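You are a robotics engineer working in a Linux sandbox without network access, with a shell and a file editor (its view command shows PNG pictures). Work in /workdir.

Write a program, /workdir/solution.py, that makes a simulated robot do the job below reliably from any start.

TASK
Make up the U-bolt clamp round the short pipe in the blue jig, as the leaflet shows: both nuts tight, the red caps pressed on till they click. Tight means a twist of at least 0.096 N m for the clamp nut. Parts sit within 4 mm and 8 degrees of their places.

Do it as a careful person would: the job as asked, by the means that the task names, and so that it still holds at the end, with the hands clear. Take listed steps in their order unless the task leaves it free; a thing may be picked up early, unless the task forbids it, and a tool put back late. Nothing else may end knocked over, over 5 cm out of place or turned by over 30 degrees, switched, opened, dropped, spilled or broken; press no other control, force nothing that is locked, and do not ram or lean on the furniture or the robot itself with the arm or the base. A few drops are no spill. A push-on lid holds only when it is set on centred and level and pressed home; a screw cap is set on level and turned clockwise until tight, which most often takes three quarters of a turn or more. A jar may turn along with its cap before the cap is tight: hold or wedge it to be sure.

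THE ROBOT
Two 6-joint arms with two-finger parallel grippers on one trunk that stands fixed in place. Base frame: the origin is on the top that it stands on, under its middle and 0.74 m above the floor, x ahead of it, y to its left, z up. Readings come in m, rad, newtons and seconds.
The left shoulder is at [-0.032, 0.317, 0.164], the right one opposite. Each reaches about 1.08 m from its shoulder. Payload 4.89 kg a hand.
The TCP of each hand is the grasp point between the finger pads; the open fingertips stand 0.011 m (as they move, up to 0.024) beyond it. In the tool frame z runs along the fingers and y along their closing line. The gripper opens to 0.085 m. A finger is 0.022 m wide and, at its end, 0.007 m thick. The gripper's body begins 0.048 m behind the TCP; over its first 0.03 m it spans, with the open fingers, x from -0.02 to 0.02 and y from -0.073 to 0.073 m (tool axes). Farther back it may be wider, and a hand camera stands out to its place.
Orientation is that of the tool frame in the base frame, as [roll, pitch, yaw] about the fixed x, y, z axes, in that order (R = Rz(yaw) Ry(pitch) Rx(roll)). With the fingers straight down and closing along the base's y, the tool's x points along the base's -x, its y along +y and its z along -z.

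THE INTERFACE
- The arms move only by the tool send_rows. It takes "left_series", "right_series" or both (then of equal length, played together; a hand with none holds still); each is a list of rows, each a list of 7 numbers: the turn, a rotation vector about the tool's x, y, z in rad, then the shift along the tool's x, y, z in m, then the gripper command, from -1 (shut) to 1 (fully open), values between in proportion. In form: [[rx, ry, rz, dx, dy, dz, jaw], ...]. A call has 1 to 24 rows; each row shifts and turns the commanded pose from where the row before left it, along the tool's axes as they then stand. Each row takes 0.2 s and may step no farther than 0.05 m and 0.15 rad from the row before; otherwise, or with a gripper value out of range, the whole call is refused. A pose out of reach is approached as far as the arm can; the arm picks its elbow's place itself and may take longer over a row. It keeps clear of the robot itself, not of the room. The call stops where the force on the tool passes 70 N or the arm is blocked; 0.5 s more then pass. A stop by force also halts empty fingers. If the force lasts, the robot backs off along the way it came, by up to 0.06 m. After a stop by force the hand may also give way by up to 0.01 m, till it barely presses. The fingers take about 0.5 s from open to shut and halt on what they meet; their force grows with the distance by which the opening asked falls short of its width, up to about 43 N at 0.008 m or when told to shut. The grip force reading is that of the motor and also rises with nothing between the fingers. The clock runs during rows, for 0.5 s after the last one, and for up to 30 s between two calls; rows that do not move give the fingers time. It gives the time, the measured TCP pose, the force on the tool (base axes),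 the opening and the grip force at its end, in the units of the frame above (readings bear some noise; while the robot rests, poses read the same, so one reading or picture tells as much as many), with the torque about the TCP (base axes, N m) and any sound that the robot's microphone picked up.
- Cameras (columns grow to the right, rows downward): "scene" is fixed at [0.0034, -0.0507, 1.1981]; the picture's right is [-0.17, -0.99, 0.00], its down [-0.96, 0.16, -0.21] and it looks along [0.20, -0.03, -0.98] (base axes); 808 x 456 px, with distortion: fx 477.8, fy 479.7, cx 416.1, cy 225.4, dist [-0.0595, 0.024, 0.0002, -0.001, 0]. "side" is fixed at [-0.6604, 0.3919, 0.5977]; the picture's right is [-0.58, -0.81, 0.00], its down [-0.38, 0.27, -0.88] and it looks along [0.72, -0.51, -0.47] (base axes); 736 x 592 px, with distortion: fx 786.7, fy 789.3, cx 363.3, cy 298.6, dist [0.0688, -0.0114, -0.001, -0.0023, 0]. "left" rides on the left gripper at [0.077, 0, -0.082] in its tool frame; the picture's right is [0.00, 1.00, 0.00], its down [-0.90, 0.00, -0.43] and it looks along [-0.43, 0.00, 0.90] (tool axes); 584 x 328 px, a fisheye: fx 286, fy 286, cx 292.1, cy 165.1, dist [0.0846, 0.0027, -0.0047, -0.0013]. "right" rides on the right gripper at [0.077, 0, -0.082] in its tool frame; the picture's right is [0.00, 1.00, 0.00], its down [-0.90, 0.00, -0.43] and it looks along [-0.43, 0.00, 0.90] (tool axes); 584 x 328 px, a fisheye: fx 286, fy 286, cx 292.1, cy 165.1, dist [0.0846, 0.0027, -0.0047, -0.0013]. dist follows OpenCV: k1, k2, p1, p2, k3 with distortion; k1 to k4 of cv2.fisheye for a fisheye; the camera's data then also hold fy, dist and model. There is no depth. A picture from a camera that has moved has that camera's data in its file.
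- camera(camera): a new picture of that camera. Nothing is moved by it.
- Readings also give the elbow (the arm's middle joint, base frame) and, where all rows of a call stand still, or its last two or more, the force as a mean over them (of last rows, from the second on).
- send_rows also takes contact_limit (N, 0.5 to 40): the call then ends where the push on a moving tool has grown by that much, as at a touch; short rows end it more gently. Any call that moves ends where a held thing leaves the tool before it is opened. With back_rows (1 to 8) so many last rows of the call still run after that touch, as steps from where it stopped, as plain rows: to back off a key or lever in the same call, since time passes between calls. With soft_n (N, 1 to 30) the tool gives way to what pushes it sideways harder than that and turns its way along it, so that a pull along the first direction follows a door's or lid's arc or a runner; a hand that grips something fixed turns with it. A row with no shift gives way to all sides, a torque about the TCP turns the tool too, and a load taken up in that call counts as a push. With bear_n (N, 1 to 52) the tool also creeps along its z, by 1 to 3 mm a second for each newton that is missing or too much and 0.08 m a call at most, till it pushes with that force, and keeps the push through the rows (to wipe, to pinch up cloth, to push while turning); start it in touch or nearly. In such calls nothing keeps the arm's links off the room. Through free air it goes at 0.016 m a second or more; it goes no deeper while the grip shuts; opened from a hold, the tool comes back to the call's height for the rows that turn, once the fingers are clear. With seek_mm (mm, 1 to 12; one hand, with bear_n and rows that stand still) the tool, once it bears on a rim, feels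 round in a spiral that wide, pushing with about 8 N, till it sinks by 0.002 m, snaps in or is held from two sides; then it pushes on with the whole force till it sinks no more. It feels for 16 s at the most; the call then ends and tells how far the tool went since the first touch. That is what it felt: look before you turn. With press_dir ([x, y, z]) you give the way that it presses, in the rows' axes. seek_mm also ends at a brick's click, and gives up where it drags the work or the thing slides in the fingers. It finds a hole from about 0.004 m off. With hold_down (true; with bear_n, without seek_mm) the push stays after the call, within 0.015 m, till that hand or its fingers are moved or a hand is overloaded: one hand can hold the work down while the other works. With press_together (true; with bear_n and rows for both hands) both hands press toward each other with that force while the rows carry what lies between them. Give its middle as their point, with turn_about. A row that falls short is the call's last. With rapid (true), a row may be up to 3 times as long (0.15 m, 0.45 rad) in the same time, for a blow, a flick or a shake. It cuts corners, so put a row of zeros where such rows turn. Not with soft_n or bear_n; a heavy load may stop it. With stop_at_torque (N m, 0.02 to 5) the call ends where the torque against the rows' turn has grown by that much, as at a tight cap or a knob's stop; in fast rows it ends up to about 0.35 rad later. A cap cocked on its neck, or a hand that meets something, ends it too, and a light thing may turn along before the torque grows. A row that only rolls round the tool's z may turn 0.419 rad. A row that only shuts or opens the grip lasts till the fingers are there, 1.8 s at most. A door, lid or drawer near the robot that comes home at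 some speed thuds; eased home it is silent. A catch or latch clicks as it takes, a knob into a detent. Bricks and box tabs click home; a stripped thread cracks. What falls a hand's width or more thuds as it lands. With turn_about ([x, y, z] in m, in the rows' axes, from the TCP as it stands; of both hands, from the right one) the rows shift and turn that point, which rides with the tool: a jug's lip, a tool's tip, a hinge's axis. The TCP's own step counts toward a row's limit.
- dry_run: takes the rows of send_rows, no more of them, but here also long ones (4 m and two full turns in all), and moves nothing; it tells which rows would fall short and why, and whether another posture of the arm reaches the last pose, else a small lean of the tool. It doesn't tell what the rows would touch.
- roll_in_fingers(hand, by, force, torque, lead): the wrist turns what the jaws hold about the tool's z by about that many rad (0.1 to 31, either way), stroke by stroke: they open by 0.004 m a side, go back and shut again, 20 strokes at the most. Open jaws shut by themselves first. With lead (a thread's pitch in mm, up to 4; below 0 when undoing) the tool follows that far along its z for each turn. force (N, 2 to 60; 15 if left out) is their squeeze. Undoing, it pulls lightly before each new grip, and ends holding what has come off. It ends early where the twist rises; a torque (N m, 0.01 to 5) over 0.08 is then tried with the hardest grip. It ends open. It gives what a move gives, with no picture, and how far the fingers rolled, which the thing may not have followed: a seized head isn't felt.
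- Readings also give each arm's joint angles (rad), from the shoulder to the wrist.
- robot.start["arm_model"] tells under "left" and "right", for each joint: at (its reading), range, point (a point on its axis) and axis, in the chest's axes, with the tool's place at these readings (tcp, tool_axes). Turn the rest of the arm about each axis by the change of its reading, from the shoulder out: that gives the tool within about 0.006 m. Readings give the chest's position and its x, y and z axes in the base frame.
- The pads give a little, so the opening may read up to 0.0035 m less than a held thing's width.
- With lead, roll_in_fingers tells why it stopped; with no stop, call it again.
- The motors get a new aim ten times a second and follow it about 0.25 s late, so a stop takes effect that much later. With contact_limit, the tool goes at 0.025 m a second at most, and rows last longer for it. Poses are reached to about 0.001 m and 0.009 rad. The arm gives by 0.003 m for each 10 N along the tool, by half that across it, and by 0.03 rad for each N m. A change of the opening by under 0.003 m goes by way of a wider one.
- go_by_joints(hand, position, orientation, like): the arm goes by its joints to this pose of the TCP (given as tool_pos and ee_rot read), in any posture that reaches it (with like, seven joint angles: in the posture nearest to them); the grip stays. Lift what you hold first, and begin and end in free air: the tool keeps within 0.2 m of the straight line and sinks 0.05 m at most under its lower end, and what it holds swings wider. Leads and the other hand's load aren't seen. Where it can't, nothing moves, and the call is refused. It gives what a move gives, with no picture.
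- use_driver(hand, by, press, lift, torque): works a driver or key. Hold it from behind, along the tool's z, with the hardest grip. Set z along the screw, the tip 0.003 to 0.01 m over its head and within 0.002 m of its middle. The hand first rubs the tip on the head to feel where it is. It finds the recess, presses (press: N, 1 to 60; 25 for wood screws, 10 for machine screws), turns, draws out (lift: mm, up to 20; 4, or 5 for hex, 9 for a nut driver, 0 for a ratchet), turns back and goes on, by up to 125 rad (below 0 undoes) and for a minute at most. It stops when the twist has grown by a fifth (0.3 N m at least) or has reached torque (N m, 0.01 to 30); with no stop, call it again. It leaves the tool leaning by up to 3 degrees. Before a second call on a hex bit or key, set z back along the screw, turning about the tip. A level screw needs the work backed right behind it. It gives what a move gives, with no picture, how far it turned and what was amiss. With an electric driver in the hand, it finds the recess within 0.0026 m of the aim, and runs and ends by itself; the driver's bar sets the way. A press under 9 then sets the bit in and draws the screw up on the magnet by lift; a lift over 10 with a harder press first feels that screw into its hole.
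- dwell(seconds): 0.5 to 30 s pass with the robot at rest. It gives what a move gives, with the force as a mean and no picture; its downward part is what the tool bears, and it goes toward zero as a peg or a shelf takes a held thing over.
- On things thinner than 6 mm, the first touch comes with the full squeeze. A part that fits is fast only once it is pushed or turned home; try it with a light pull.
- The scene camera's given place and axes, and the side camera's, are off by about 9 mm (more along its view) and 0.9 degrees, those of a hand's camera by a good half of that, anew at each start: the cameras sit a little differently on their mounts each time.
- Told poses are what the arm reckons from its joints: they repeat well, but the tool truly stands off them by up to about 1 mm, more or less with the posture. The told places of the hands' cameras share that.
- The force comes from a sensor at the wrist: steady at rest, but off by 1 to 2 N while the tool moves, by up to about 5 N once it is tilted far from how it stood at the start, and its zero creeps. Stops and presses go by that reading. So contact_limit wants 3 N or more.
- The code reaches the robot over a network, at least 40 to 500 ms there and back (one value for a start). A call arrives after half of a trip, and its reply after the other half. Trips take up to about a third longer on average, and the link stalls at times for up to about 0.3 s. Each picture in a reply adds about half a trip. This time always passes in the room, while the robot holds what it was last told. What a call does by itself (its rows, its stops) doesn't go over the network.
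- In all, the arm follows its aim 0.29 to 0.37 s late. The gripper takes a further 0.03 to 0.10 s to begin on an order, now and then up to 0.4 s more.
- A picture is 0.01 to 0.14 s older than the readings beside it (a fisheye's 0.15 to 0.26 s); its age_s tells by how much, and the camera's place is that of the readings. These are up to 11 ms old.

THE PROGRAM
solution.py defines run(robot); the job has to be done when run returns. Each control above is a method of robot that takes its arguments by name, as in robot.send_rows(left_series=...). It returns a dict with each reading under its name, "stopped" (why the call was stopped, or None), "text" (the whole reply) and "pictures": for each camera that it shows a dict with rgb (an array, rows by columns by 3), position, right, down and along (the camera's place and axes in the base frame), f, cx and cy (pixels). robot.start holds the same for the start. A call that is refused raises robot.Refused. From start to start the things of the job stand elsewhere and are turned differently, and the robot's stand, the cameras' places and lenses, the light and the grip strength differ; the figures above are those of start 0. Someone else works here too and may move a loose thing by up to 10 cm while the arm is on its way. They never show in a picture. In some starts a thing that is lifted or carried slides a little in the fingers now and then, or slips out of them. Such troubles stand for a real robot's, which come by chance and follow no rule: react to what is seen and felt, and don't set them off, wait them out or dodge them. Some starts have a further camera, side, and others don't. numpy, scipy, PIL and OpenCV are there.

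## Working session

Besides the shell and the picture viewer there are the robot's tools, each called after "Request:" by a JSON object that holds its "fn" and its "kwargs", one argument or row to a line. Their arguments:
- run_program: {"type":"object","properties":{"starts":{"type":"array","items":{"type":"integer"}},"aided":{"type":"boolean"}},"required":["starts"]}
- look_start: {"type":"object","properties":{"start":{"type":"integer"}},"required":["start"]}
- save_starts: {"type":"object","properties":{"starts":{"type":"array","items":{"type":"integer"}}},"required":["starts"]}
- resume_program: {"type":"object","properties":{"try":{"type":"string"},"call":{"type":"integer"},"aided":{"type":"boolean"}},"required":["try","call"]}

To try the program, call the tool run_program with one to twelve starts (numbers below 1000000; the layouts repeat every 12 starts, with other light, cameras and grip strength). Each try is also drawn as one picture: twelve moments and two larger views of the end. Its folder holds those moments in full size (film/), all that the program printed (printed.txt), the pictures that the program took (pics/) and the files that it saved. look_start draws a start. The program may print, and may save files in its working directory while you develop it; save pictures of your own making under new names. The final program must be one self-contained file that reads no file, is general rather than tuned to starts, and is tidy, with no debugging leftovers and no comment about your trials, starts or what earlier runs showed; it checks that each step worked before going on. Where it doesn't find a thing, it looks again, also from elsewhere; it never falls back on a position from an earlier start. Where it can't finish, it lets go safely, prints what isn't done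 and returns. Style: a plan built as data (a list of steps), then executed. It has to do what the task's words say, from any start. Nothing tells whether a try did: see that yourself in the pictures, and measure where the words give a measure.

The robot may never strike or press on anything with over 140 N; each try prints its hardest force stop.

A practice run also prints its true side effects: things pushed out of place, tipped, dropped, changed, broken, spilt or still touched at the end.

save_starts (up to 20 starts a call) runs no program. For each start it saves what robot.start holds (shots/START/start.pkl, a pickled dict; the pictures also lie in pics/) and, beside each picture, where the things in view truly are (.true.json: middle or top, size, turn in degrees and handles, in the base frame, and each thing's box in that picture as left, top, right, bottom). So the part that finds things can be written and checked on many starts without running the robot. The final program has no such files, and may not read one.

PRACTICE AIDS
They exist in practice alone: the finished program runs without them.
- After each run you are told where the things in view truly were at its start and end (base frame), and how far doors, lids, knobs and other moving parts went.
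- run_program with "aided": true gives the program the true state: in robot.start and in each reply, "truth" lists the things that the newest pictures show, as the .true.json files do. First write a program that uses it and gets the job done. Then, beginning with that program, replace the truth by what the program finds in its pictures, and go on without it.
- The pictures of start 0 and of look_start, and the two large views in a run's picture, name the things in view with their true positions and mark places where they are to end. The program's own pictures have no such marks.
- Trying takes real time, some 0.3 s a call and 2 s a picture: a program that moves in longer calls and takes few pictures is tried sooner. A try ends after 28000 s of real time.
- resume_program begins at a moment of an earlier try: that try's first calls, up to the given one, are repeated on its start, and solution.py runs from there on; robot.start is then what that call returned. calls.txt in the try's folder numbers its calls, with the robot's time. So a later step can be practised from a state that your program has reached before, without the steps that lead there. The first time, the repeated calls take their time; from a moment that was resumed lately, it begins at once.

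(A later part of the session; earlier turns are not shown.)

```bash
cd /workdir && wc -l src/*.py && cat build.py && cat src/a_geometry.py src/b_shapes.py
```

```text
  119 src/a_geometry.py
  266 src/b_shapes.py
  224 src/c_vision.py
  229 src/d_motion.py
  160 src/e_arm.py
  184 src/f_bench.py
  187 src/g_handling.py
  220 src/h_task.py
 1589 total
import glob,sys
src=''.join(open(f).read() for f in sorted(glob.glob('/workdir/src/*.py')))
for f in sys.argv[1:]: src+='\n\n'+open(f'/workdir/dev/{f}.py').read()
open('/workdir/solution.py','w').write(src); compile(src,'solution.py','exec')
print(src.count('\n'),'lines')
"""Make up a U-bolt clamp round a short pipe in a jig, with two arms and their hand cameras.

Parts are found by fitting their edges to the pictures, moves are planned against a
model of the arms and the bench, and the job itself is the list of steps in PLAN.
Poses are 4 x 4 matrices. Lengths are in metres, but the parts are drawn in millimetres.
"""
import functools
import itertools
from dataclasses import dataclass, replace

import cv2
import numpy as np
from numpy.lib.stride_tricks import sliding_window_view
from scipy.optimize import least_squares
from scipy.spatial import ConvexHull
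from scipy.spatial.transform import Rotation

MM = 0.001
PI = np.pi
X, Y, Z = np.eye(3)
inverse = np.linalg.inv


class Setback(Exception):
    """An action did not work out; the step may be tried again."""


# ---------------------------------------------------------------- geometry

def frame(place=(0, 0, 0), turn=(0, 0, 0)):
    pose = np.eye(4)
    pose[:3, :3] = cv2.Rodrigues(np.array(turn, float))[0]
    pose[:3, 3] = place
    return pose


def turned(axis, angle):
    return frame(turn=axis * angle)


def turns(count, span=2 * PI):
    return np.arange(count) * span / count


def moved(pose, shift=(0, 0, 0), turn=(0, 0, 0)):
    """The pose shifted, and turned about its own origin, in the outer frame's axes."""
    result = frame(turn=turn) @ pose
    result[:3, 3] = pose[:3, 3] + shift
    return result


def at_height(pose, height):
    return moved(pose, (height - pose[2, 3]) * Z)


def carry(pose, points):
    return np.asarray(points) @ pose[:3, :3].T + pose[:3, 3]


def length(vectors):
    return np.sqrt(np.einsum('...i,...i', vectors, vectors))


def unit(vectors):
    return vectors / (length(vectors)[..., None] + 1e-12)


def difference(start, end):
    """The shift and the rotation vector that lead from one pose to another."""
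    turn = Rotation.from_matrix(end[:3, :3] @ start[:3, :3].T).as_rotvec()
    return end[:3, 3] - start[:3, 3], turn


def straight(start, end, step=0.03, twist=0.14):
    """Evenly spaced poses along a straight line, without the first."""
    shift, turn = difference(start, end)
    count = int(max(length(shift) / step, length(turn) / twist)) + 1
    return [moved(start, shift * k / count, turn * k / count) for k in range(1, count + 1)]


def segment_distance(points, starts, ends):
    """Distances from points (..., n, 3) to segments (..., m, 3), as (..., n, m)."""
    along = (ends - starts)[..., None, :, :]
    offset = points[..., :, None, :] - starts[..., None, :, :]
    share = np.einsum('...i,...i', offset, along) / (length(along) ** 2 + 1e-12)
    return length(offset - np.clip(share, 0, 1)[..., None] * along)


def hull(points):
    """The faces of a convex solid, as rows (normal, offset) that are negative inside."""
    return np.unique(ConvexHull(points).equations.round(7), axis=0)


def beyond(direction, offset):
    """The solid that fills all space from this offset on, in this direction."""
    return np.append(-direction, offset)[None]


def corners(xs, ys, zs):
    return np.array(list(itertools.product(xs, ys, zs)), float)


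def solid_distances(points, solids):
    """A lower bound on the distance from each point to each solid."""
    return np.stack([(points @ faces[:, :3].T + faces[:, 3]).max(-1) for faces in solids], -1)


def screened(points, eye, solids, inset=0.3 * MM):
    """Which points have a solid between them and the eye."""
    hidden = np.zeros(len(points), bool)
    for faces in solids:
        depth = points @ faces[:, :3].T + faces[:, 3] + inset
        rate = (eye - points) @ faces[:, :3].T + 1e-12
        enter = np.where(rate < 0, -depth / rate, 0).max(1).clip(0)
        leave = np.where(rate > 0, -depth / rate, 1).min(1).clip(None, 1)
        hidden |= enter < leave
    return hidden


# ---------------------------------------------------------------- the things

class Shape:
    """What a thing looks like: its edges, its round bars and the solids that it fills.

    Of a dull thing, only the edges that lie on its silhouette can be seen.
    """

    def __init__(self, dull=False):
        self.dull = dull
        self.edges = np.zeros((0, 6))
        self.bars = np.zeros((0, 7))
        self.bores = np.zeros((0, 10))
        self.vertices = np.zeros((0, 3))
        self.solids = []

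    def line(self, start, end, spacing=4):
        self.edges = np.vstack([self.edges, self.spaced(start, end, spacing)])
        return self

    @staticmethod
    def spaced(start, end, spacing):
        run = np.subtract(end, start, dtype=float)
        count = max(2, round(length(run) / spacing))
        points = start + run * np.linspace(0, 1, count + 2)[1:-1, None]
        return np.hstack([points * MM, np.tile(unit(run), (count, 1))])

    def loop(self, points, spacing=4):
        for start, end in zip(points, np.roll(points, 1, axis=0)):
            self.line(start, end, spacing)
        return self

    def rectangle(self, xs, ys, z, spacing=4):
        return self.loop(corners(xs, ys, [z])[[0, 1, 3, 2]], spacing)

    def ring(self, centre, radius, axis=Z, count=20):
        points = circle(centre, radius, axis, count)
        tangents = unit(np.cross(axis, points - centre))
        self.edges = np.vstack([self.edges, np.hstack([points * MM, tangents])])
        return self

    def bore(self, mouth, radius, depth, throat):
        """A hole down from its mouth; its lower rim, as wide as the throat, is seen through it."""
        rim = Shape().ring(mouth - depth * Z, throat).edges
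        opening = np.tile(np.append(mouth, radius) * MM, (len(rim), 1))
        self.bores = np.vstack([self.bores, np.hstack([rim, opening])])
        return self.ring(mouth, radius)

    def solid(self, points):
        self.vertices = np.vstack([self.vertices, points * MM])
        self.solids.append(hull(points * MM))
        return self

    def box(self, xs, ys, zs):
        return self.solid(corners(xs, ys, zs))

    def rod(self, start, end, radius, sides=12):
        axis = unit(np.subtract(end, start, dtype=float))
        return self.solid(np.vstack([circle(at, radius, axis, sides) for at in (start, end)]))

    def bar(self, start, end, radius, spacing=4):
        spine = self.spaced(start, end, spacing)
        for side in (-1, 1):
            self.bars = np.vstack([self.bars, np.insert(spine, 6, side * radius * MM, axis=1)])
        return self.rod(start, end, radius)

    def solids_at(self, pose):
        return [faces @ inverse(pose) for faces in self.solids]

    def outline(self, eye):
        """Points and directions of the edges that show from the eye (in the shape's frame)."""
        spine, axis, radius = self.bars[:, :3], self.bars[:, 3:6], self.bars[:, 6:]
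        across = np.cross(axis, eye - spine)
        lean = (radius / length(across)[:, None]).clip(-1, 1)
        rim = np.sqrt(1 - lean ** 2) * unit(across) + lean * np.cross(unit(across), axis)
        edges = np.vstack([self.edges, np.hstack([spine + radius * rim, axis])])
        edges = edges[~screened(edges[:, :3], eye, self.solids)]
        if self.dull:
            edges = edges[~screened(edges[:, :3], 2 * edges[:, :3] - eye, self.solids, 0.1 * MM)]
        rim, mouth = self.bores[:, :3], self.bores[:, 6:9]
        exits = rim + (eye - rim) * (mouth - rim)[:, 2:] / np.maximum((eye - rim)[:, 2:], MM)
        edges = np.vstack([edges, self.bores[length(exits - mouth) < self.bores[:, 9], :6]])
        return edges[:, :3], edges[:, 3:]


def circle(centre, radius, axis=Z, count=12):
    first = Y if abs(axis[0]) > 0.9 else unit(X - axis[0] * axis)
    angles = np.arange(count)[:, None] * 2 * PI / count
    return centre + radius * (np.cos(angles) * first + np.sin(angles) * np.cross(axis, first))


def jig_shape():
    shape = Shape().box((-42, 42), (-56, 56), (0, 8)).box((-12, 12), (-78, 78), (0, 4))
    for s in (-1, 1):
        shape.line((42 * s, -56, 8), (42 * s, 56, 8)).line((-12, 78 * s, 4), (12, 78 * s, 4))
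        shape.line((-14, 46 * s, 58), (14, 46 * s, 58), 3).ring((0, 68 * s, 8), 5, count=12)
        shape.line((36 * s, -12, 20.5), (36 * s, 12, 20.5))
        shape.box((-14, 14), (23.3 * s, 46 * s), (8, 58)).box((8 * s, 36 * s), (-12, 12), (8, 20.5))
        for r in (-1, 1):
            shape.line((12 * r, 56 * s, 8), (42 * r, 56 * s, 8))
            shape.line((12 * r, 56 * s, 4), (12 * r, 78 * s, 4))
            shape.line((14 * r, 23.3 * s, 58), (14 * r, 46 * s, 58), 3)
            shape.line((8 * s, 12 * r, 20.5), (36 * s, 12 * r, 20.5))
    return shape


def leaflet_shape():
    shape = Shape().line((0, -210, 2), (0, 210, 2), 10)
    for y in (-210, 210):
        shape.line((0, y, 2), (46, y, 68), 4)
    return shape.solid(np.vstack([corners((0, 193), (-210, 210), [0]),
                                  corners((183, 193), (-210, 210), [265])]))


def holder_shape():
    shape = Shape(dull=True).box((-35, 35), (-60, 60), (0, 6))
    shape.rectangle((-35, 35), (-60, 60), 0).rectangle((-35, 35), (-60, 60), 6)
    return shape.box((-14, 14), (22, 46), (6, 51)).box((-14, 14), (-46, -22), (6, 51))


def board_shape():
    shape = Shape().rectangle((-30, 30), (-58, 58), 15).box((-30, 30), (-58, 58), (0, 15))
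    shape.rectangle((-30, 30), (-58, 58), 0)
    return shape.rod((0, -28, 15), (0, -28, 26), 9).rod((0, 28, 15), (0, 28, 26), 9)


def rest_shape():
    shape = Shape(dull=True).box((-22, 22), (-30, 30), (0, 10)).rectangle((-22, 22), (-30, 30), 0)
    for ys in ((-30, -18), (18, 30)):
        shape.box((-22, 22), ys, (10, 20)).rectangle((-22, 22), ys, 20)
    return shape.rectangle((-22, 22), (-18, 18), 10)


def ubolt_shape():
    shape = Shape()
    bend = [(0, 28 * np.cos(a), 34 - 28 * np.sin(a)) for a in np.linspace(0, PI, 9)]
    for start, end in zip(bend, bend[1:]):
        shape.bar(start, end, 6, 5)
    for y in (-28, 28):
        shape.bar((0, y, 34), (0, y, 88), 6).ring((0, y, 89), 5.3)
    return shape


def stud_tips_shape():
    shape = Shape()
    for y in (-28, 28):
        shape.bar((0, y, 78), (0, y, 88), 6, 1.5).ring((0, y, 89), 5.3)
    return shape


def pipe_shape():
    shape = Shape().bar((-42, 0, 21), (42, 0, 21), 21, 3)
    for x, radius in itertools.product((-42, 42), (18, 21)):
        shape.ring((x, 0, 21), radius, X, 20)
    return shape


def saddle_shape():
    shape = Shape().rectangle((-42, 42), (-13, 13), 16.5)
    shape.box((-42, 42), (-13, 13), (8.5, 16.5)).box((-20, 20), (-13, 13), (0, 8.5))
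    return shape.ring((-28, 0, 16.5), 6.7).ring((28, 0, 16.5), 6.7)


def washer_shape():
    shape = Shape().ring((0, 0, 2.5), 12.1, count=28).ring((0, 0, 2.5), 6.5)
    return shape.rod((0, 0, 0), (0, 0, 2.5), 12)


def nut_shape():
    shape = Shape().ring((0, 0, 10), 6.2).loop(circle((0, 0, 9.3), 10.8, count=6), 2.7)
    return shape.loop(circle((0, 0, 0.7), 10.8, count=6)).rod((0, 0, 0), (0, 0, 9.3), 10.8, 6)


def cap_shape():
    shape = Shape().bar((0, 0, 0), (0, 0, 14.6), 7.9, 3)
    return shape.ring((0, 0, 14.6), 7.6).ring((0, 0, 0), 7.9)


def tinted(colour, red, green, blue):
    """Whether a patch has this colour, given its channels as multiples of the bench top's."""
    return {'red': red > 1.5 * green,
            'yellow': green > 1.1 * blue and red < 1.25 * green,
            'wood': green > 1.2 * blue and red > 1.17 * green,
            'blue': blue > 1.3 * red,
            'black': green < 0.5,
            'grey': 0.33 < green < 1,
            'white': min(red, green, blue) > 1.05,
            'steel': green > 0.5 and max(red, green, blue) < 1.25 * min(red, green, blue)}[colour]


@dataclass(eq=False)
class Kind:
    """A kind of thing. It looks the same after a turn of 1/folds about z, and is gripped along y.

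    hold is the point (x, z) that the pads cover, and how far past it the fingertips go (mm).
    tumbles are the turns about y after which it may also lie, once it has been dropped.
    support is the share of its edges that a picture must show for it to count as found.
    """
    name: str
    shape: Shape
    colour: str
    folds: int
    count: int = 1
    width: float = 0.0
    hold: tuple = ()
    tumbles: tuple = ()
    carries: tuple = ()
    support: float = 0.6

    @property
    def radius(self):
        return length(self.shape.vertices[:, :2]).max()

    def bears(self, kind):
        return any(carried is kind for carried, _ in self.carries)

    def lies(self, tumble):
        """The poses in which it may rest on the origin after this tumble."""
        points = carry(turned(Y, tumble), self.shape.vertices)
        sway = points.mean(0) - self.shape.vertices.mean(0)
        resting = frame(-np.append(sway[:2], points[:, 2].min()), tumble * Y)
        span = 2 * PI / (1 if tumble % PI else self.folds)
        yaws = turns(int(span * self.radius / 0.004) or 1, span) - span / 2
        return [turned(Z, yaw) @ resting for yaw in yaws if self is not LEAFLET or abs(yaw) < 0.6]


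ROUND = 12
UBOLT = Kind('U-bolt', ubolt_shape(), 'steel', 2, 1, 0.068, (0, 76, 12), (PI / 2,), support=0.53)
PIPE = Kind('pipe', pipe_shape(), 'steel', 2, 1, 0.042, (-29, 21, 9), (PI / 2,), support=0.47)
SADDLE = Kind('saddle', saddle_shape(), 'yellow', 2, 1, 0.026, (0, 12.5, 3.5))
WASHER = Kind('washer', washer_shape(), 'steel', ROUND, 2, 0.024, (0, 1.25, 3.75))
NUT = Kind('nut', nut_shape(), 'steel', 6, 2, 0.019, (0, 5, 3))
CAP = Kind('cap', cap_shape(), 'red', ROUND, 2, 0.016, (0, 8, 4.5), (PI / 2,))
JIG = Kind('jig', jig_shape(), 'blue', 2)
LEAFLET = Kind('leaflet', leaflet_shape(), 'white', 1)
PIPE_REST = Kind('pipe rest', rest_shape(), 'wood', 2)
HOLDER = Kind('holder', holder_shape(), 'black', 2, carries=((UBOLT, (0, 0, 0.007)),))
BOARD = Kind('washer board', board_shape(), 'grey', 2,
             carries=((WASHER, (0, -0.028, 0.026)), (WASHER, (0, 0.028, 0.026))))
LOOSE = (BOARD, WASHER, HOLDER, UBOLT, PIPE_REST, SADDLE, CAP, NUT, PIPE)
STUD_TIPS = stud_tips_shape()


@dataclass(eq=False)
class Thing:
    kind: Kind
    pose: np.ndarray
    support: float = 1.0

    @property
    def solids(self):
        return self.kind.shape.solids_at(self.pose)

    @property
    def centre(self):
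        return carry(self.pose, self.kind.shape.vertices.mean(0))


def clash(one, other):
    """Whether two things would stand in each other."""
    def enters(a, b):
        rim = carry(a.pose, a.kind.shape.vertices) - a.centre
        return solid_distances(a.centre + np.vstack([0.8 * rim, 0.4 * rim]), b.solids).min() < 0

    related = one.kind.bears(other.kind) or other.kind.bears(one.kind)
    return not related and (enters(one, other) or enters(other, one))
```

```bash
cd /workdir && cat src/c_vision.py
```

```text
# ---------------------------------------------------------------- seeing

CELL, TILE, DIRECTIONS = 1.5 * MM, 54, 8
MAP_CORNER, MAP_CELLS = np.array([-0.24, -0.72]), np.array([600, 920])


class Sight:
    """What a hand's camera takes in from one pose of the hand."""

    def __init__(self, arm, tool, screens):
        self.arm, self.lens, self.tool, self.screens = arm, arm.lens, tool, screens

    @property
    def eye(self):
        return carry(self.tool, self.arm.mount[:3, 3])

    def spread(self, angle):
        """How far from the picture's middle a ray at this angle falls, in focal lengths."""
        k = np.append(self.lens.get('dist', []), np.zeros(5))
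        if self.lens.get('model') == 'fisheye':
            return angle * np.polyval([k[3], k[2], k[1], k[0], 1], angle ** 2)
        slope = np.tan(angle)
        return slope * np.polyval([k[4], k[1], k[0], 1], slope ** 2)

    def project(self, points):
        local = carry(inverse(self.tool @ self.arm.mount), points)
        aside = length(local[..., :2]) + 1e-12
        scale = self.spread(np.arctan2(aside, local[..., 2]).clip(0, 1.4)) / aside
        focus = self.lens['f'], self.lens.get('fy', self.lens['f'])
        return local[..., :2] * scale[..., None] * focus + (self.lens['cx'], self.lens['cy'])

    def shows(self, points, screens=(), border=3):
        pixels = self.project(points)
        seen = ((pixels > border) & (pixels + border < self.lens['rgb'].shape[1::-1])).all(-1)
        seen[seen] = ~screened(points[seen], self.eye, [*self.screens, *screens])
        return seen

    def displays(self, thing, screens, share):
        """Whether this share of the thing's outline is in sight, and not too far aslant."""
        points, _ = thing.kind.shape.outline(carry(inverse(thing.pose), self.eye))
        seen = self.shows(carry(thing.pose, points), screens)
        return seen.sum() > share * len(seen) and unit(self.eye - thing.centre)[2] > 0.7

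    def covers(self, spots, screens=(), radius=0.02):
        """Which spots of the bench show whole, and not too far aslant to make out a part."""
        rims = (spots[:, None] + circle(0.01 * Z, radius, count=4)).reshape(-1, 3)
        whole = self.shows(rims, screens).reshape(-1, 4).all(1)
        return whole & (unit(self.eye - spots)[:, 2] > 0.74)


class View(Sight):
    """A picture from a hand's camera."""

    def __init__(self, arm, tool, screens, rgb):
        super().__init__(arm, tool, screens)
        self.rgb = cv2.GaussianBlur(rgb.astype(np.float32), (0, 0), 0.7)
        self.slopes = np.gradient(self.rgb, axis=(1, 0))
        self.grain = np.percentile(length(np.hypot(*self.slopes)), 40)
        self.grey = np.median(self.rgb[:len(rgb) * 2 // 3].reshape(-1, 3), axis=0)

    def outline(self, shape, pose, screens=()):
        """The shape's visible edge points, and the edges' normals in the picture."""
        points, tangents = shape.outline(carry(inverse(pose), self.eye))
        seen = self.shows(carry(pose, points), screens)
        points, tangents = points[seen], tangents[seen]
        run = self.project(carry(pose, points + MM * tangents)) - self.project(carry(pose, points))
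        return points, unit(run[:, ::-1] * (1, -1))

    def coloured(self, kind, pose, screens=()):
        """Whether the picture has the kind's colour just inside its outline."""
        points, _ = self.outline(kind.shape, pose, screens)
        if not len(points):
            return False
        inside = carry(pose, 0.8 * points + 0.2 * kind.shape.edges[:, :3].mean(0))
        patch = sampled(self.rgb, self.project(inside)[None])[0]
        return tinted(kind.colour, *(np.median(patch, axis=0) + 4) / (self.grey + 4))

    def matches(self, shape, pose, reach, screens=()):
        """For each edge point, the nearest clear edge of the picture within reach (pixels)."""
        points, normals = self.outline(shape, pose, screens)
        if not len(points):
            return points, normals, normals, np.zeros(0)
        pixels = self.project(carry(pose, points))
        steps = np.arange(-reach - 0.5, reach + 0.51, 0.5)
        grid = pixels[:, None] + steps[:, None] * normals[:, None]
        right, down = (sampled(slope, grid, cv2.INTER_CUBIC) for slope in self.slopes)
        cos, sin = normals.T[..., None, None]
        slope, askew = length(right * cos + down * sin), length(right * sin - down * cos)[:, 1:-1]
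        before, peak, after = slope[:, :-2], slope[:, 1:-1], slope[:, 2:]
        offset = steps[1:-1] + (before - after) / np.minimum(before - 2 * peak + after, -1e-6) / 4
        strength = np.where((peak >= before) & (peak >= after) & (peak > askew), peak, 0)
        best = np.arange(len(points)), (strength * np.exp(-(steps[1:-1] / reach) ** 2)).argmax(1)
        weights = (strength ** 2 / (strength ** 2 + 2 * askew ** 2 + (2.5 * self.grain) ** 2))[best]
        return points, normals, pixels + offset[best].clip(-9, 9)[:, None] * normals, weights

    def edge_map(self, screens):
        """How clear an edge each cell of the bench top shows, for each direction of edge."""
        ticks = [low + (4 * np.arange(n // 4) + 1.5) * CELL for low, n in zip(MAP_CORNER, MAP_CELLS)]
        coarse = np.stack(np.meshgrid(*ticks, [0.0], indexing='ij'), -1)[:, :, 0]
        seen = self.shows(coarse.reshape(-1, 3), screens).reshape(coarse.shape[:2])
        pixels, seen = (cv2.resize(part.astype(np.float32), None, fx=4, fy=4)
                        for part in (self.project(coarse), seen))
        plan = cv2.GaussianBlur(sampled(self.rgb, pixels), (0, 0), 0.6)
        slope_x, slope_y = np.gradient(plan, axis=(0, 1))
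        xx, xy, yy = (np.einsum('ijk,ijk->ij', a, b) for a, b in
                      ((slope_x, slope_x), (slope_x, slope_y), (slope_y, slope_y)))
        layers = []
        for angle in np.arange(DIRECTIONS) * PI / DIRECTIONS:
            along = xx * np.cos(angle) ** 2 + xy * np.sin(2 * angle) + yy * np.sin(angle) ** 2
            clear = (xx + yy - 3 * along).clip(0) / (xx + yy + (2 * self.grain) ** 2)
            clear = np.where(seen > 0.9, clear, 0.1).astype(np.float32)
            layers.append((clear + cv2.dilate(clear, np.ones((3, 3)))) / 2)
        return sliding_window_view(np.array(layers), (TILE, TILE), axis=(1, 2))

    def proposals(self, edge_map, shape, poses, tiles):
        """Shifted copies of these poses where the shape matches the map, the best first."""
        found, eye = [], self.eye
        steep = unit(eye - tiles)[:, 2]
        for tile in tiles[(self.shows(tiles, border=-40) & (steep > 0.62)) | (steep > 0.8)]:
            scores = []
            for pose in (moved(pose, tile) for pose in poses):
                points, tangents = shape.outline(carry(inverse(pose), eye))
                rays = carry(pose, [points, points + MM * tangents]) - eye
                stretch = -eye[2] / rays[..., 2:]
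                spots, ahead = (eye + rays * stretch)[..., :2]
                layer = np.round(np.arctan2(*(ahead - spots).T[::-1]) * DIRECTIONS / PI).astype(int)
                cells = np.round((spots - MAP_CORNER) / CELL - TILE / 2).clip(0, MAP_CELLS - TILE)
                scores.append(edge_map[(layer % DIRECTIONS, *cells.astype(int).T)].sum(0)
                              / (len(spots) + 1))
            best, choice = np.max(scores, 0), np.argmax(scores, 0)
            for cell in np.argwhere((best > 0.3) & (best == cv2.dilate(best, np.ones((9, 9))))):
                shift = np.append((cell - TILE / 2) * CELL / stretch.mean(), 0)
                found.append((best[tuple(cell)], moved(poses[choice[tuple(cell)]], tile + shift)))
        taken = []
        for _, pose in sorted(found, key=lambda find: -find[0])[:80]:
            if all(length(pose[:3, 3] - place) > 0.005 for place in taken):
                taken.append(pose[:3, 3])
                yield pose


def sampled(image, pixels, method=cv2.INTER_LINEAR):
    return cv2.remap(image, pixels.astype(np.float32), None, method,
                     borderMode=cv2.BORDER_REPLICATE)


def misfit(view, pose, matches):
    points, normals, targets, _ = matches
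    return ((view.project(carry(pose, points)) - targets) * normals).sum(1)


def support(view, pose, matches):
    """The share of a shape's edges that were found where they should be."""
    hits = matches[3] * (np.abs(misfit(view, pose, matches)) < 1)
    return hits.sum() / (len(hits) + 2)


def fit(view, shape, guess, slack, screens=(), axes=np.eye(3), reaches=(4, 2.5, 1.5)):
    """The pose near the guess that best lays the shape's edges on the picture's edges.

    slack gives the likely error of the guess along and about the axes; 0 holds it.
    Returns the pose and its support.
    """
    spans = np.diag(slack)[:, np.nonzero(slack)[0]]
    state = np.zeros(spans.shape[1])

    def posed(values):
        return moved(guess, axes @ (spans @ values)[:3], axes @ (spans @ values)[3:])

    def errors(values):
        return np.append(misfit(view, posed(values), found) * found[3], 0.2 * values)

    for reach in reaches:
        found = view.matches(shape, posed(state), reach, screens)
        state = least_squares(errors, state, loss='cauchy', f_scale=reach / 3, max_nfev=8).x
    return posed(state), support(view, posed(state), found)


def best_fit(view, shape, guesses, slack, *args, **options):
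    best = guesses[0], 0.0
    for guess in guesses:
        best = max(best, fit(view, shape, guess, slack, *args, **options), key=lambda f: f[1])
        if best[1] > 0.85:
            break
    return best


def around(pose, radius):
    """The pose, and four more that are shifted a little to each side."""
    return [pose] + [moved(pose, shift) for shift in circle(0 * Z, radius, count=4)]


def sighting(view, shape, guess):
    """The edges of a thing that stands within a few centimetres of the guess."""
    place = guess[:3, 3]
    poses = [moved(guess, -place, yaw * Z) for yaw in np.linspace(-0.08, 0.08, 9)]
    guesses = list(view.proposals(view.edge_map(()), shape, poses, place[None]))[:2] + [guess]
    pose, _ = best_fit(view, shape, guesses, [0.01, 0.01, 0.005, 0, 0, 0.03], reaches=(5, 3, 2))
    return view.matches(shape, pose, 2)


def adjust_mount(arm, views, shape, guess):
    """Fit the camera's mount and a fixed thing's pose to several views; returns that pose."""
    def apply(state):
        arm.mount = arm.told_mount @ frame(0.004 * state[:3], 0.007 * state[3:6])
        return moved(guess, (*0.02 * state[6:8], 0), 0.05 * state[8] * Z)

    def errors(state):
        pose = apply(state)
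        misfits = [misfit(view, pose, edges) * edges[3] for view, edges in zip(views, found)]
        return np.concatenate(misfits + [0.5 * state])

    state, found = np.zeros(9), [sighting(view, shape, guess) for view in views]
    for reach in (3, 2, 1.5, 1.5):
        state = least_squares(errors, state, loss='soft_l1', f_scale=0.4).x
        pose = apply(state)
        found = [view.matches(shape, pose, reach) for view in views]
    if min(support(view, pose, edges) for view, edges in zip(views, found)) < 0.35:
        arm.mount = arm.told_mount
        raise Setback(f'the views from the {arm.hand} hand disagree')
    return pose
```

```bash
cd /workdir && cat src/d_motion.py src/e_arm.py
```

```text
# ---------------------------------------------------------------- the arms

HANDS = {'right': -1, 'left': 1}
DOWN = turned(X, PI)
JOINT_LOW = np.array([-1.5, -1.6, 0.2, -1.1, 0.5, -2.98])
JOINT_HIGH = np.array([2.45, 1.9, 2.8, 4.7, 2.64, 2.98])
JOINT_COST = np.array([1, 1, 0.8, 0.5, 0.5, 0.25])
PARKED = {'left': np.array([1.75, 0.03, 0.45, 0.48, PI / 2, 0.5]),
          'right': np.array([2.3, 0.0, 0.45, 0.45, PI / 2, 0.5])}
UPPER_ARM, FOREARM, WRIST_SIDE, WRIST_LINK, HAND_LENGTH = 0.425, 0.392, 0.134, 0.1, 0.242
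FULLY_OPEN = 0.085
RANDOM = np.random.default_rng(0)

# Capsules of an arm: foot, shoulder, upper arm, elbow, forearm and three wrist links.
LINK_RADII = np.array([0.086, 0.066, 0.058, 0.06, 0.042, 0.042, 0.042, 0.042])
LINK_BALLS = [0, 4, 9, 4, 12, 6, 5, 5]
# Capsules of the camera mast between the arms: start, end, radius.
MAST = np.array([[0, 0, 0, 0, 0, 0.035, 0.052],
                 [0, 0, 0.1, -0.1, 0, 0.5, 0.02],
                 [-0.07, 0.012, 0.1, 0.064, 0.012, 0.1, 0.018],
                 [-0.07, -0.012, 0.1, 0.064, -0.012, 0.1, 0.018],
                 [-0.1, 0, 0.5, -0.2, 0, 0.9, 0.035],
                 [-0.2, -0.04, 0.97, -0.2, 0.04, 0.97, 0.09]])


def arm_root(hand):
    return np.array([0.06, 0.42 * HANDS[hand], 0.164])


def arm_axes(hand, swing):
    """The level directions along the arm's plane and across it."""
    cos, sin, side = np.cos(swing), np.sin(swing), HANDS[hand]
    return cos * X - side * sin * Y, -sin * X - side * cos * Y


def forward(hand, joints):
    """Tool poses, and the starts and ends of the links' capsules, for rows of joint angles."""
    swing, lift, bend, nod, lean, roll = np.atleast_2d(joints).T[..., None]
    out, across = arm_axes(hand, swing)
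    root = arm_root(hand) + 0 * out
    upper = UPPER_ARM * (np.sin(lift) * out + np.cos(lift) * Z)
    elbow = root + 0.007 * across + upper
    wrist = elbow + FOREARM * (np.sin(lift + bend) * out + np.cos(lift + bend) * Z)
    knuckle = wrist + (WRIST_SIDE - 0.007) * across
    pitch = lift + bend - nod
    link = np.cos(pitch) * out - np.sin(pitch) * Z
    head = knuckle + WRIST_LINK * link
    z = np.cos(lean) * across - np.sin(lean) * (np.sin(pitch) * out + np.cos(pitch) * Z)
    x = HANDS[hand] * np.sin(roll) * np.cross(z, link) - np.cos(roll) * link
    tools = np.tile(np.eye(4), (len(out), 1, 1))
    tools[:, :3] = np.stack([x, np.cross(z, x), z, head + HAND_LENGTH * z], -1)
    starts = [root - 0.16 * Z, root + 0.04 * across, root + 0.138 * across, elbow, elbow,
              wrist - 0.02 * across, knuckle - 0.015 * link, head - 0.02 * z]
    ends = [root + 0.015 * Z, root + 0.158 * across, root + 0.138 * across + upper,
            elbow + 0.145 * across, wrist, knuckle, head + 0.01 * link, head + 0.1 * z]
    return tools, np.stack(starts, 1), np.stack(ends, 1)


def backward(hand, tools):
    """Joint angles for tool poses, with the elbow up; rows of NaN where there are none."""
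    tools = np.reshape(tools, (-1, 4, 4))
    x, z = tools[:, :3, 0], tools[:, :3, 2]
    head = tools[:, :3, 3] - HAND_LENGTH * z - arm_root(hand)
    with np.errstate(invalid='ignore'):
        swing = (np.arctan2(-HANDS[hand] * head[:, 1], head[:, 0])
                 - np.arcsin(WRIST_SIDE / length(head[:, :2])))
        out, across = arm_axes(hand, swing[:, None])
        lean = np.arccos((z * across).sum(1))
        pitch = np.arctan2(-(z * out).sum(1), -z[:, 2])
        link = np.cos(pitch)[:, None] * out - np.sin(pitch)[:, None] * Z
        knuckle = head - WRIST_LINK * link
        far, high = (knuckle * out).sum(1), knuckle[:, 2]
        bend = np.arccos((far ** 2 + high ** 2 - UPPER_ARM ** 2 - FOREARM ** 2)
                         / (2 * UPPER_ARM * FOREARM))
    lift = np.arctan2(far, high) - np.arctan2(FOREARM * np.sin(bend),
                                              UPPER_ARM + FOREARM * np.cos(bend))
    roll = np.arctan2(HANDS[hand] * (x * np.cross(z, link)).sum(1), -(x * link).sum(1))
    joints = np.stack([swing, lift, bend, lift + bend - pitch, lean, roll], 1)
    joints[~((joints > JOINT_LOW) & (joints < JOINT_HIGH)).all(1)] = np.nan
    return joints


def fingertip(opening):
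    """How far the fingertips stand beyond the TCP; they swing on parallel links."""
    return np.sqrt(0.057 ** 2 - (opening / 2 - 0.0063) ** 2) - 0.033


def hand_balls(opening):
    """Balls (x, y, z, radius) in the tool's frame that cover the gripper and its camera."""
    half, tip = opening / 2, fingertip(opening)
    balls = [(0, 0, -0.11, 0.04), (0.05, 0, -0.11, 0.016), (0.083, 0, -0.094, 0.024)]
    for side in (-1, 1):
        balls += [(x, side * (half + 0.0035), tip - back, 0.0045)
                  for x in (-0.0075, 0, 0.0075) for back in (0.0045, 0.012)]
        for x in (-0.005, 0.005):
            balls += [(x, side * (half + 0.007), tip - 0.024, 0.008),
                      (x, side * (half + 0.012), tip - 0.04, 0.013),
                      (x, side * (0.5 * half + 0.033), tip - 0.06, 0.016),
                      (x, side * (0.25 * half + 0.047), -0.07, 0.017)]
        balls.append((0, side * 0.02, -0.076, 0.028))
    return np.array(balls)


def fingers_shape(opening):
    """The fingers as they stand in the hand camera's way."""
    half, tip = opening / 2 / MM, fingertip(opening) / MM
    shape = Shape()
    for s in (-1, 1):
        shape.solid(np.vstack([corners((-12, 12), (s * half, s * (half + 9)), [tip + 1]),
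                               corners((-12, 12), (s * half, s * (half + 20)), [tip - 38])]))
        shape.solid(np.vstack([corners((-20, 20), (s * half, s * (half + 32)), [tip - 37]),
                               corners((-20, 20), (s * 8, s * 75), [-70])]))
    return shape


def arm_capsules(hand, joints):
    _, starts, ends = forward(hand, joints)
    return np.column_stack([starts[0], ends[0], LINK_RADII])


def capsule_solids(capsules):
    shape = Shape()
    for capsule in capsules / MM:
        shape.rod(capsule[:3], capsule[3:6], 0.92 * capsule[6], 8)
    return shape.solids


@dataclass
class Space:
    """What an arm keeps clear of: things by the gap, the robot and the room by the berth."""
    hand: str
    balls: np.ndarray
    capsules: np.ndarray
    room: list
    things: list
    gap: float
    berth: float

    def margins(self, joints):
        """The room to spare at each row of joint angles, from each obstacle."""
        tools, starts, ends = forward(self.hand, joints)
        link = np.repeat(np.arange(8), LINK_BALLS)
        share = np.concatenate([np.linspace(0, 1, count) for count in LINK_BALLS])[:, None]
        in_hand = self.balls[:, :3] @ tools[:, :3, :3].transpose(0, 2, 1) + tools[:, None, :3, 3]
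        points = np.hstack([starts[:, link] * (1 - share) + ends[:, link] * share, in_hand])
        radii = np.concatenate([LINK_RADII[link], self.balls[:, 3]])[:, None]
        wrist = sum(LINK_BALLS[:5])
        others = segment_distance(points, self.capsules[:, :3], self.capsules[:, 3:6])
        own = segment_distance(points[:, wrist:], starts[:, :3], ends[:, :3])
        spare = [others - self.capsules[:, 6] - radii - self.berth,
                 own - LINK_RADII[:3] - radii[wrist:] - 0.008,
                 solid_distances(points, self.room) - radii - self.berth,
                 solid_distances(points[:, wrist:], self.things) - radii[wrist:] - self.gap]
        return np.hstack([part.min(1) for part in spare])

    def clearance(self, joints):
        """The least margin at each row of joint angles; below zero where the arm cannot be."""
        joints = np.atleast_2d(joints)
        result = np.full(len(joints), -1.0)
        rows = np.flatnonzero(~np.isnan(joints).any(1))
        for first in range(0, len(rows), 200):
            result[rows[first:first + 200]] = self.margins(joints[rows[first:first + 200]]).min(1)
        return result

    def clearance_at(self, tools):
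        return self.clearance(backward(self.hand, tools))

    def passable(self, start, end, least):
        count = int(np.abs((end - start) * JOINT_COST).sum() / 0.025) + 2
        way = np.linspace(start, end, count)
        return all((self.margins(part) >= least).all() for part in (way[::8], way))

    def route(self, start, goal, rounds=150):
        """Joint angles to pass through, from two random trees grown till they meet."""
        least = np.minimum(0, self.margins([start, goal]).min(0) - MM)
        if self.passable(start, goal, least):
            return [start, goal]
        low, high = np.minimum(start, goal), np.maximum(start, goal)
        trees = [[start]], [[goal]]
        vias = [backward(self.hand, moved(tool, rise * Z))[0]
                for rise in (0.03, 0.06, 0.15) for tool in forward(self.hand, [start, goal])[0]]
        for spread in np.linspace(0.3, 1.2, rounds):
            via = RANDOM.uniform(low - spread, high + spread)
            via[3:5] = np.array([via[1] + via[2], PI / 2]) + RANDOM.normal(0, 0.1 * spread, 2)
            vias.append(np.clip(via, JOINT_LOW, JOINT_HIGH))
        vias = np.array(vias)[self.clearance(vias) > 0]
        detours = length((vias - start) * JOINT_COST) + length((vias - goal) * JOINT_COST)
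        for via in vias[detours.argsort()]:
            joined = []
            for tree in trees:
                nearest = sorted(tree, key=lambda way: length((way[-1] - via) * JOINT_COST))
                way = next((w for w in nearest[:3] if self.passable(w[-1], via, least)), None)
                if way:
                    tree.append(way + [via])
                    joined.append(way)
            if len(joined) == 2:
                return self.shortened(joined[0] + [via] + joined[1][::-1], least)
        if self.berth < 0.015:
            raise Setback(f'the {self.hand} arm has no clear way')
        return replace(self, berth=0.012).route(start, goal, 4 * rounds)

    def shortened(self, way, least):
        for skip in range(len(way) - 1, 1, -1):
            if self.passable(way[0], way[skip], least):
                return way[:1] + self.shortened(way[skip:], least)
        return way[:1] + self.shortened(way[1:], least) if len(way) > 1 else way


def poses_along(hand, way):
    """Tool poses, one for each row, that take the arm through these joint angles."""
    poses = []
    for start, end in zip(way, way[1:]):
        fine = forward(hand, np.linspace(start, end, 21))[0]
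        steps = np.array([difference(a, b) for a, b in zip(fine, fine[1:])])
        count = int((20 * length(steps) / [0.04, 0.135]).max()) + 1
        poses += list(forward(hand, np.linspace(start, end, count + 1)[1:])[0])
        poses.append(poses[-1])
    return poses


def rows_between(start, poses, opening):
    jaw = float(np.clip(2 * opening / FULLY_OPEN - 1, -1, 1))
    rows = []
    for before, after in zip([start] + poses, poses):
        shift, turn = difference(np.eye(4), inverse(before) @ after)
        rows.append([*turn.tolist(), *shift.tolist(), jaw])
    return rows




# ---------------------------------------------------------------- driving an arm

CLICKS = 'click', 'snap'


class Arm:
    """One arm: its readings, its moves, its camera and what it holds."""

    def __init__(self, bench, hand):
        self.bench, self.hand = bench, hand
        self.aim, self.opening = self.tool, FULLY_OPEN
        self.lens = self.picture()
        self.mount = self.told_mount = inverse(self.tool) @ self.camera_pose(self.lens)
        self.jig = self.load = self.grip = None
        self.ready = False

    def read(self, name):
        return self.bench.reply[f'{self.hand}_{name}']

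    @property
    def tool(self):
        turn = Rotation.from_euler('xyz', self.read('ee_rot')).as_rotvec()
        return frame(self.read('tool_pos'), turn)

    @property
    def joints(self):
        return np.delete(self.read('joint angles'), 2)

    @property
    def other(self):
        return next(arm for arm in self.bench.arms if arm is not self)

    @property
    def parked(self):
        return np.abs(self.joints - PARKED[self.hand]).max() < 0.15

    def effort(self, tools):
        """How much moving it takes to get to each of these poses."""
        way = np.abs((backward(self.hand, tools) - self.joints) * JOINT_COST).sum(1)
        return way + (0 if self.other.parked else 3)

    def can_descend(self, tool, opening, without=(), roomy=False):
        """Whether the hand can come straight down to this pose, past all but these things."""
        joints = backward(self.hand, [moved(tool, rise * Z) for rise in np.linspace(0, 0.125, 6)])
        if np.isnan(joints).any():
            return False
        space = self.bench.space(self, opening, without=without)
        return (replace(space, gap=0.003, berth=0.018) if roomy else space).clearance(joints).min() > 0

    def call(self, control, **arguments):
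        try:
            self.bench.reply = getattr(self.bench.robot, control)(**arguments)
        except self.bench.robot.Refused as refusal:
            self.aim = self.tool
            raise Setback(f'the robot refused a move: {refusal}') from refusal
        self.bench.clicked |= any(word in str(self.bench.reply.get('heard')) for word in CLICKS)
        return self.bench.reply

    def send(self, poses, **options):
        """Go through the poses. Returns whether a guarded move ended at a touch."""
        for first in range(0, len(poses), 24):
            part = poses[first:first + 24]
            rows = {f'{self.hand}_series': rows_between(self.aim, part, self.opening)}
            reply = self.call('send_rows', **rows, **options)
            short = length(difference(part[-1], self.tool)[0]) > 0.012 and 'bear_n' not in options
            astray = reply['stopped'] or 'bear_n' in options or 'out of reach' in reply['text']
            self.aim = self.tool if astray or short else part[-1]
            self.check_load()
            if reply['stopped'] and 'as much as was asked' in reply['stopped']:
                return True
            if reply['stopped'] or short:
                raise Setback(reply['stopped'] or f'the {self.hand} arm fell short')
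        return False

    def check_load(self):
        if self.load and self.read('opening') < self.load.kind.width - 0.007:
            thing, self.load = self.load, None
            self.bench.lose(thing, self.tool[:3, 3])
            raise Setback(f'the {thing.kind.name} slipped out of the fingers')

    def glide(self, goal, step=0.025):
        self.send(straight(self.aim, goal, step) + [goal])

    def feel(self, goal, force=4, step=0.004):
        """Move straight and slowly; returns whether something was touched on the way."""
        return self.send(straight(self.aim, goal, step) + [goal], contact_limit=force)

    def settle(self, goal):
        """Go to the goal, then take out what is left of the error."""
        self.glide(goal)
        for _ in range(3):
            error = difference(self.tool, goal)[0]
            if length(error * (1, 1, 0.5)) < 0.35 * MM:
                break
            self.glide(moved(self.aim, error))
        self.aim = goal
        if length(difference(self.tool, goal)[0]) > 0.002:
            self.aim = self.tool
            raise Setback(f'the {self.hand} arm fell short')

    def rise(self, height):
        self.glide(moved(self.aim, max(height - self.aim[2, 3], 0) * Z))

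    def jaws(self, opening):
        self.opening = opening
        self.send([self.aim])

    def release(self, opening):
        self.load = None
        self.jaws(min(opening, FULLY_OPEN))

    def roll(self, angle, torque, pitch):
        """Screw on what is between the fingers. Returns whether the twist stopped it."""
        reply = self.call('roll_in_fingers', hand=self.hand, by=angle, torque=torque, lead=pitch / MM)
        self.aim = self.tool
        return 'twist' in (reply['stopped'] or '')

    def follow(self, goal):
        opening = max(self.opening, self.read('opening'))
        space = self.bench.space(self, opening, travelling=True, other=self.other.joints)
        self.send(poses_along(self.hand, space.route(self.joints, goal)))
        self.aim = self.tool

    def park(self):
        if not self.parked:
            self.follow(PARKED[self.hand])

    def travel(self, tool):
        self.other.park()
        self.follow(backward(self.hand, tool)[0])

    def picture(self):
        return self.bench.robot.camera(camera=self.hand)['pictures'][self.hand]

    @staticmethod
    def camera_pose(picture):
        axes = np.column_stack([picture['right'], picture['down'], picture['along']])
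        return frame(picture['position'], Rotation.from_matrix(axes).as_rotvec())

    def screens(self, tool, opening, joints):
        """The parts of the robot that may stand in this camera's way."""
        own = capsule_solids(arm_capsules(self.hand, joints)[:3])
        return fingers_shape(opening).solids_at(tool) + own + STANDING[self.other.hand]

    def look(self):
        picture, tool = self.picture(), self.tool
        tool[:3, :3] = (self.camera_pose(picture) @ inverse(self.told_mount))[:3, :3]
        screens = self.screens(tool, self.read('opening'), self.joints)
        return View(self, tool, screens, picture['rgb'])


STANDING = {hand: capsule_solids(np.vstack([MAST[:4], arm_capsules(hand, joints)[:3]]))
            for hand, joints in PARKED.items()}


def over(place, height, yaw, tilt=0.0):
    """A tool pose with the fingers down, tilted about their closing line."""
    return frame((place[0], place[1], height), yaw * Z) @ DOWN @ turned(Y, tilt)
```

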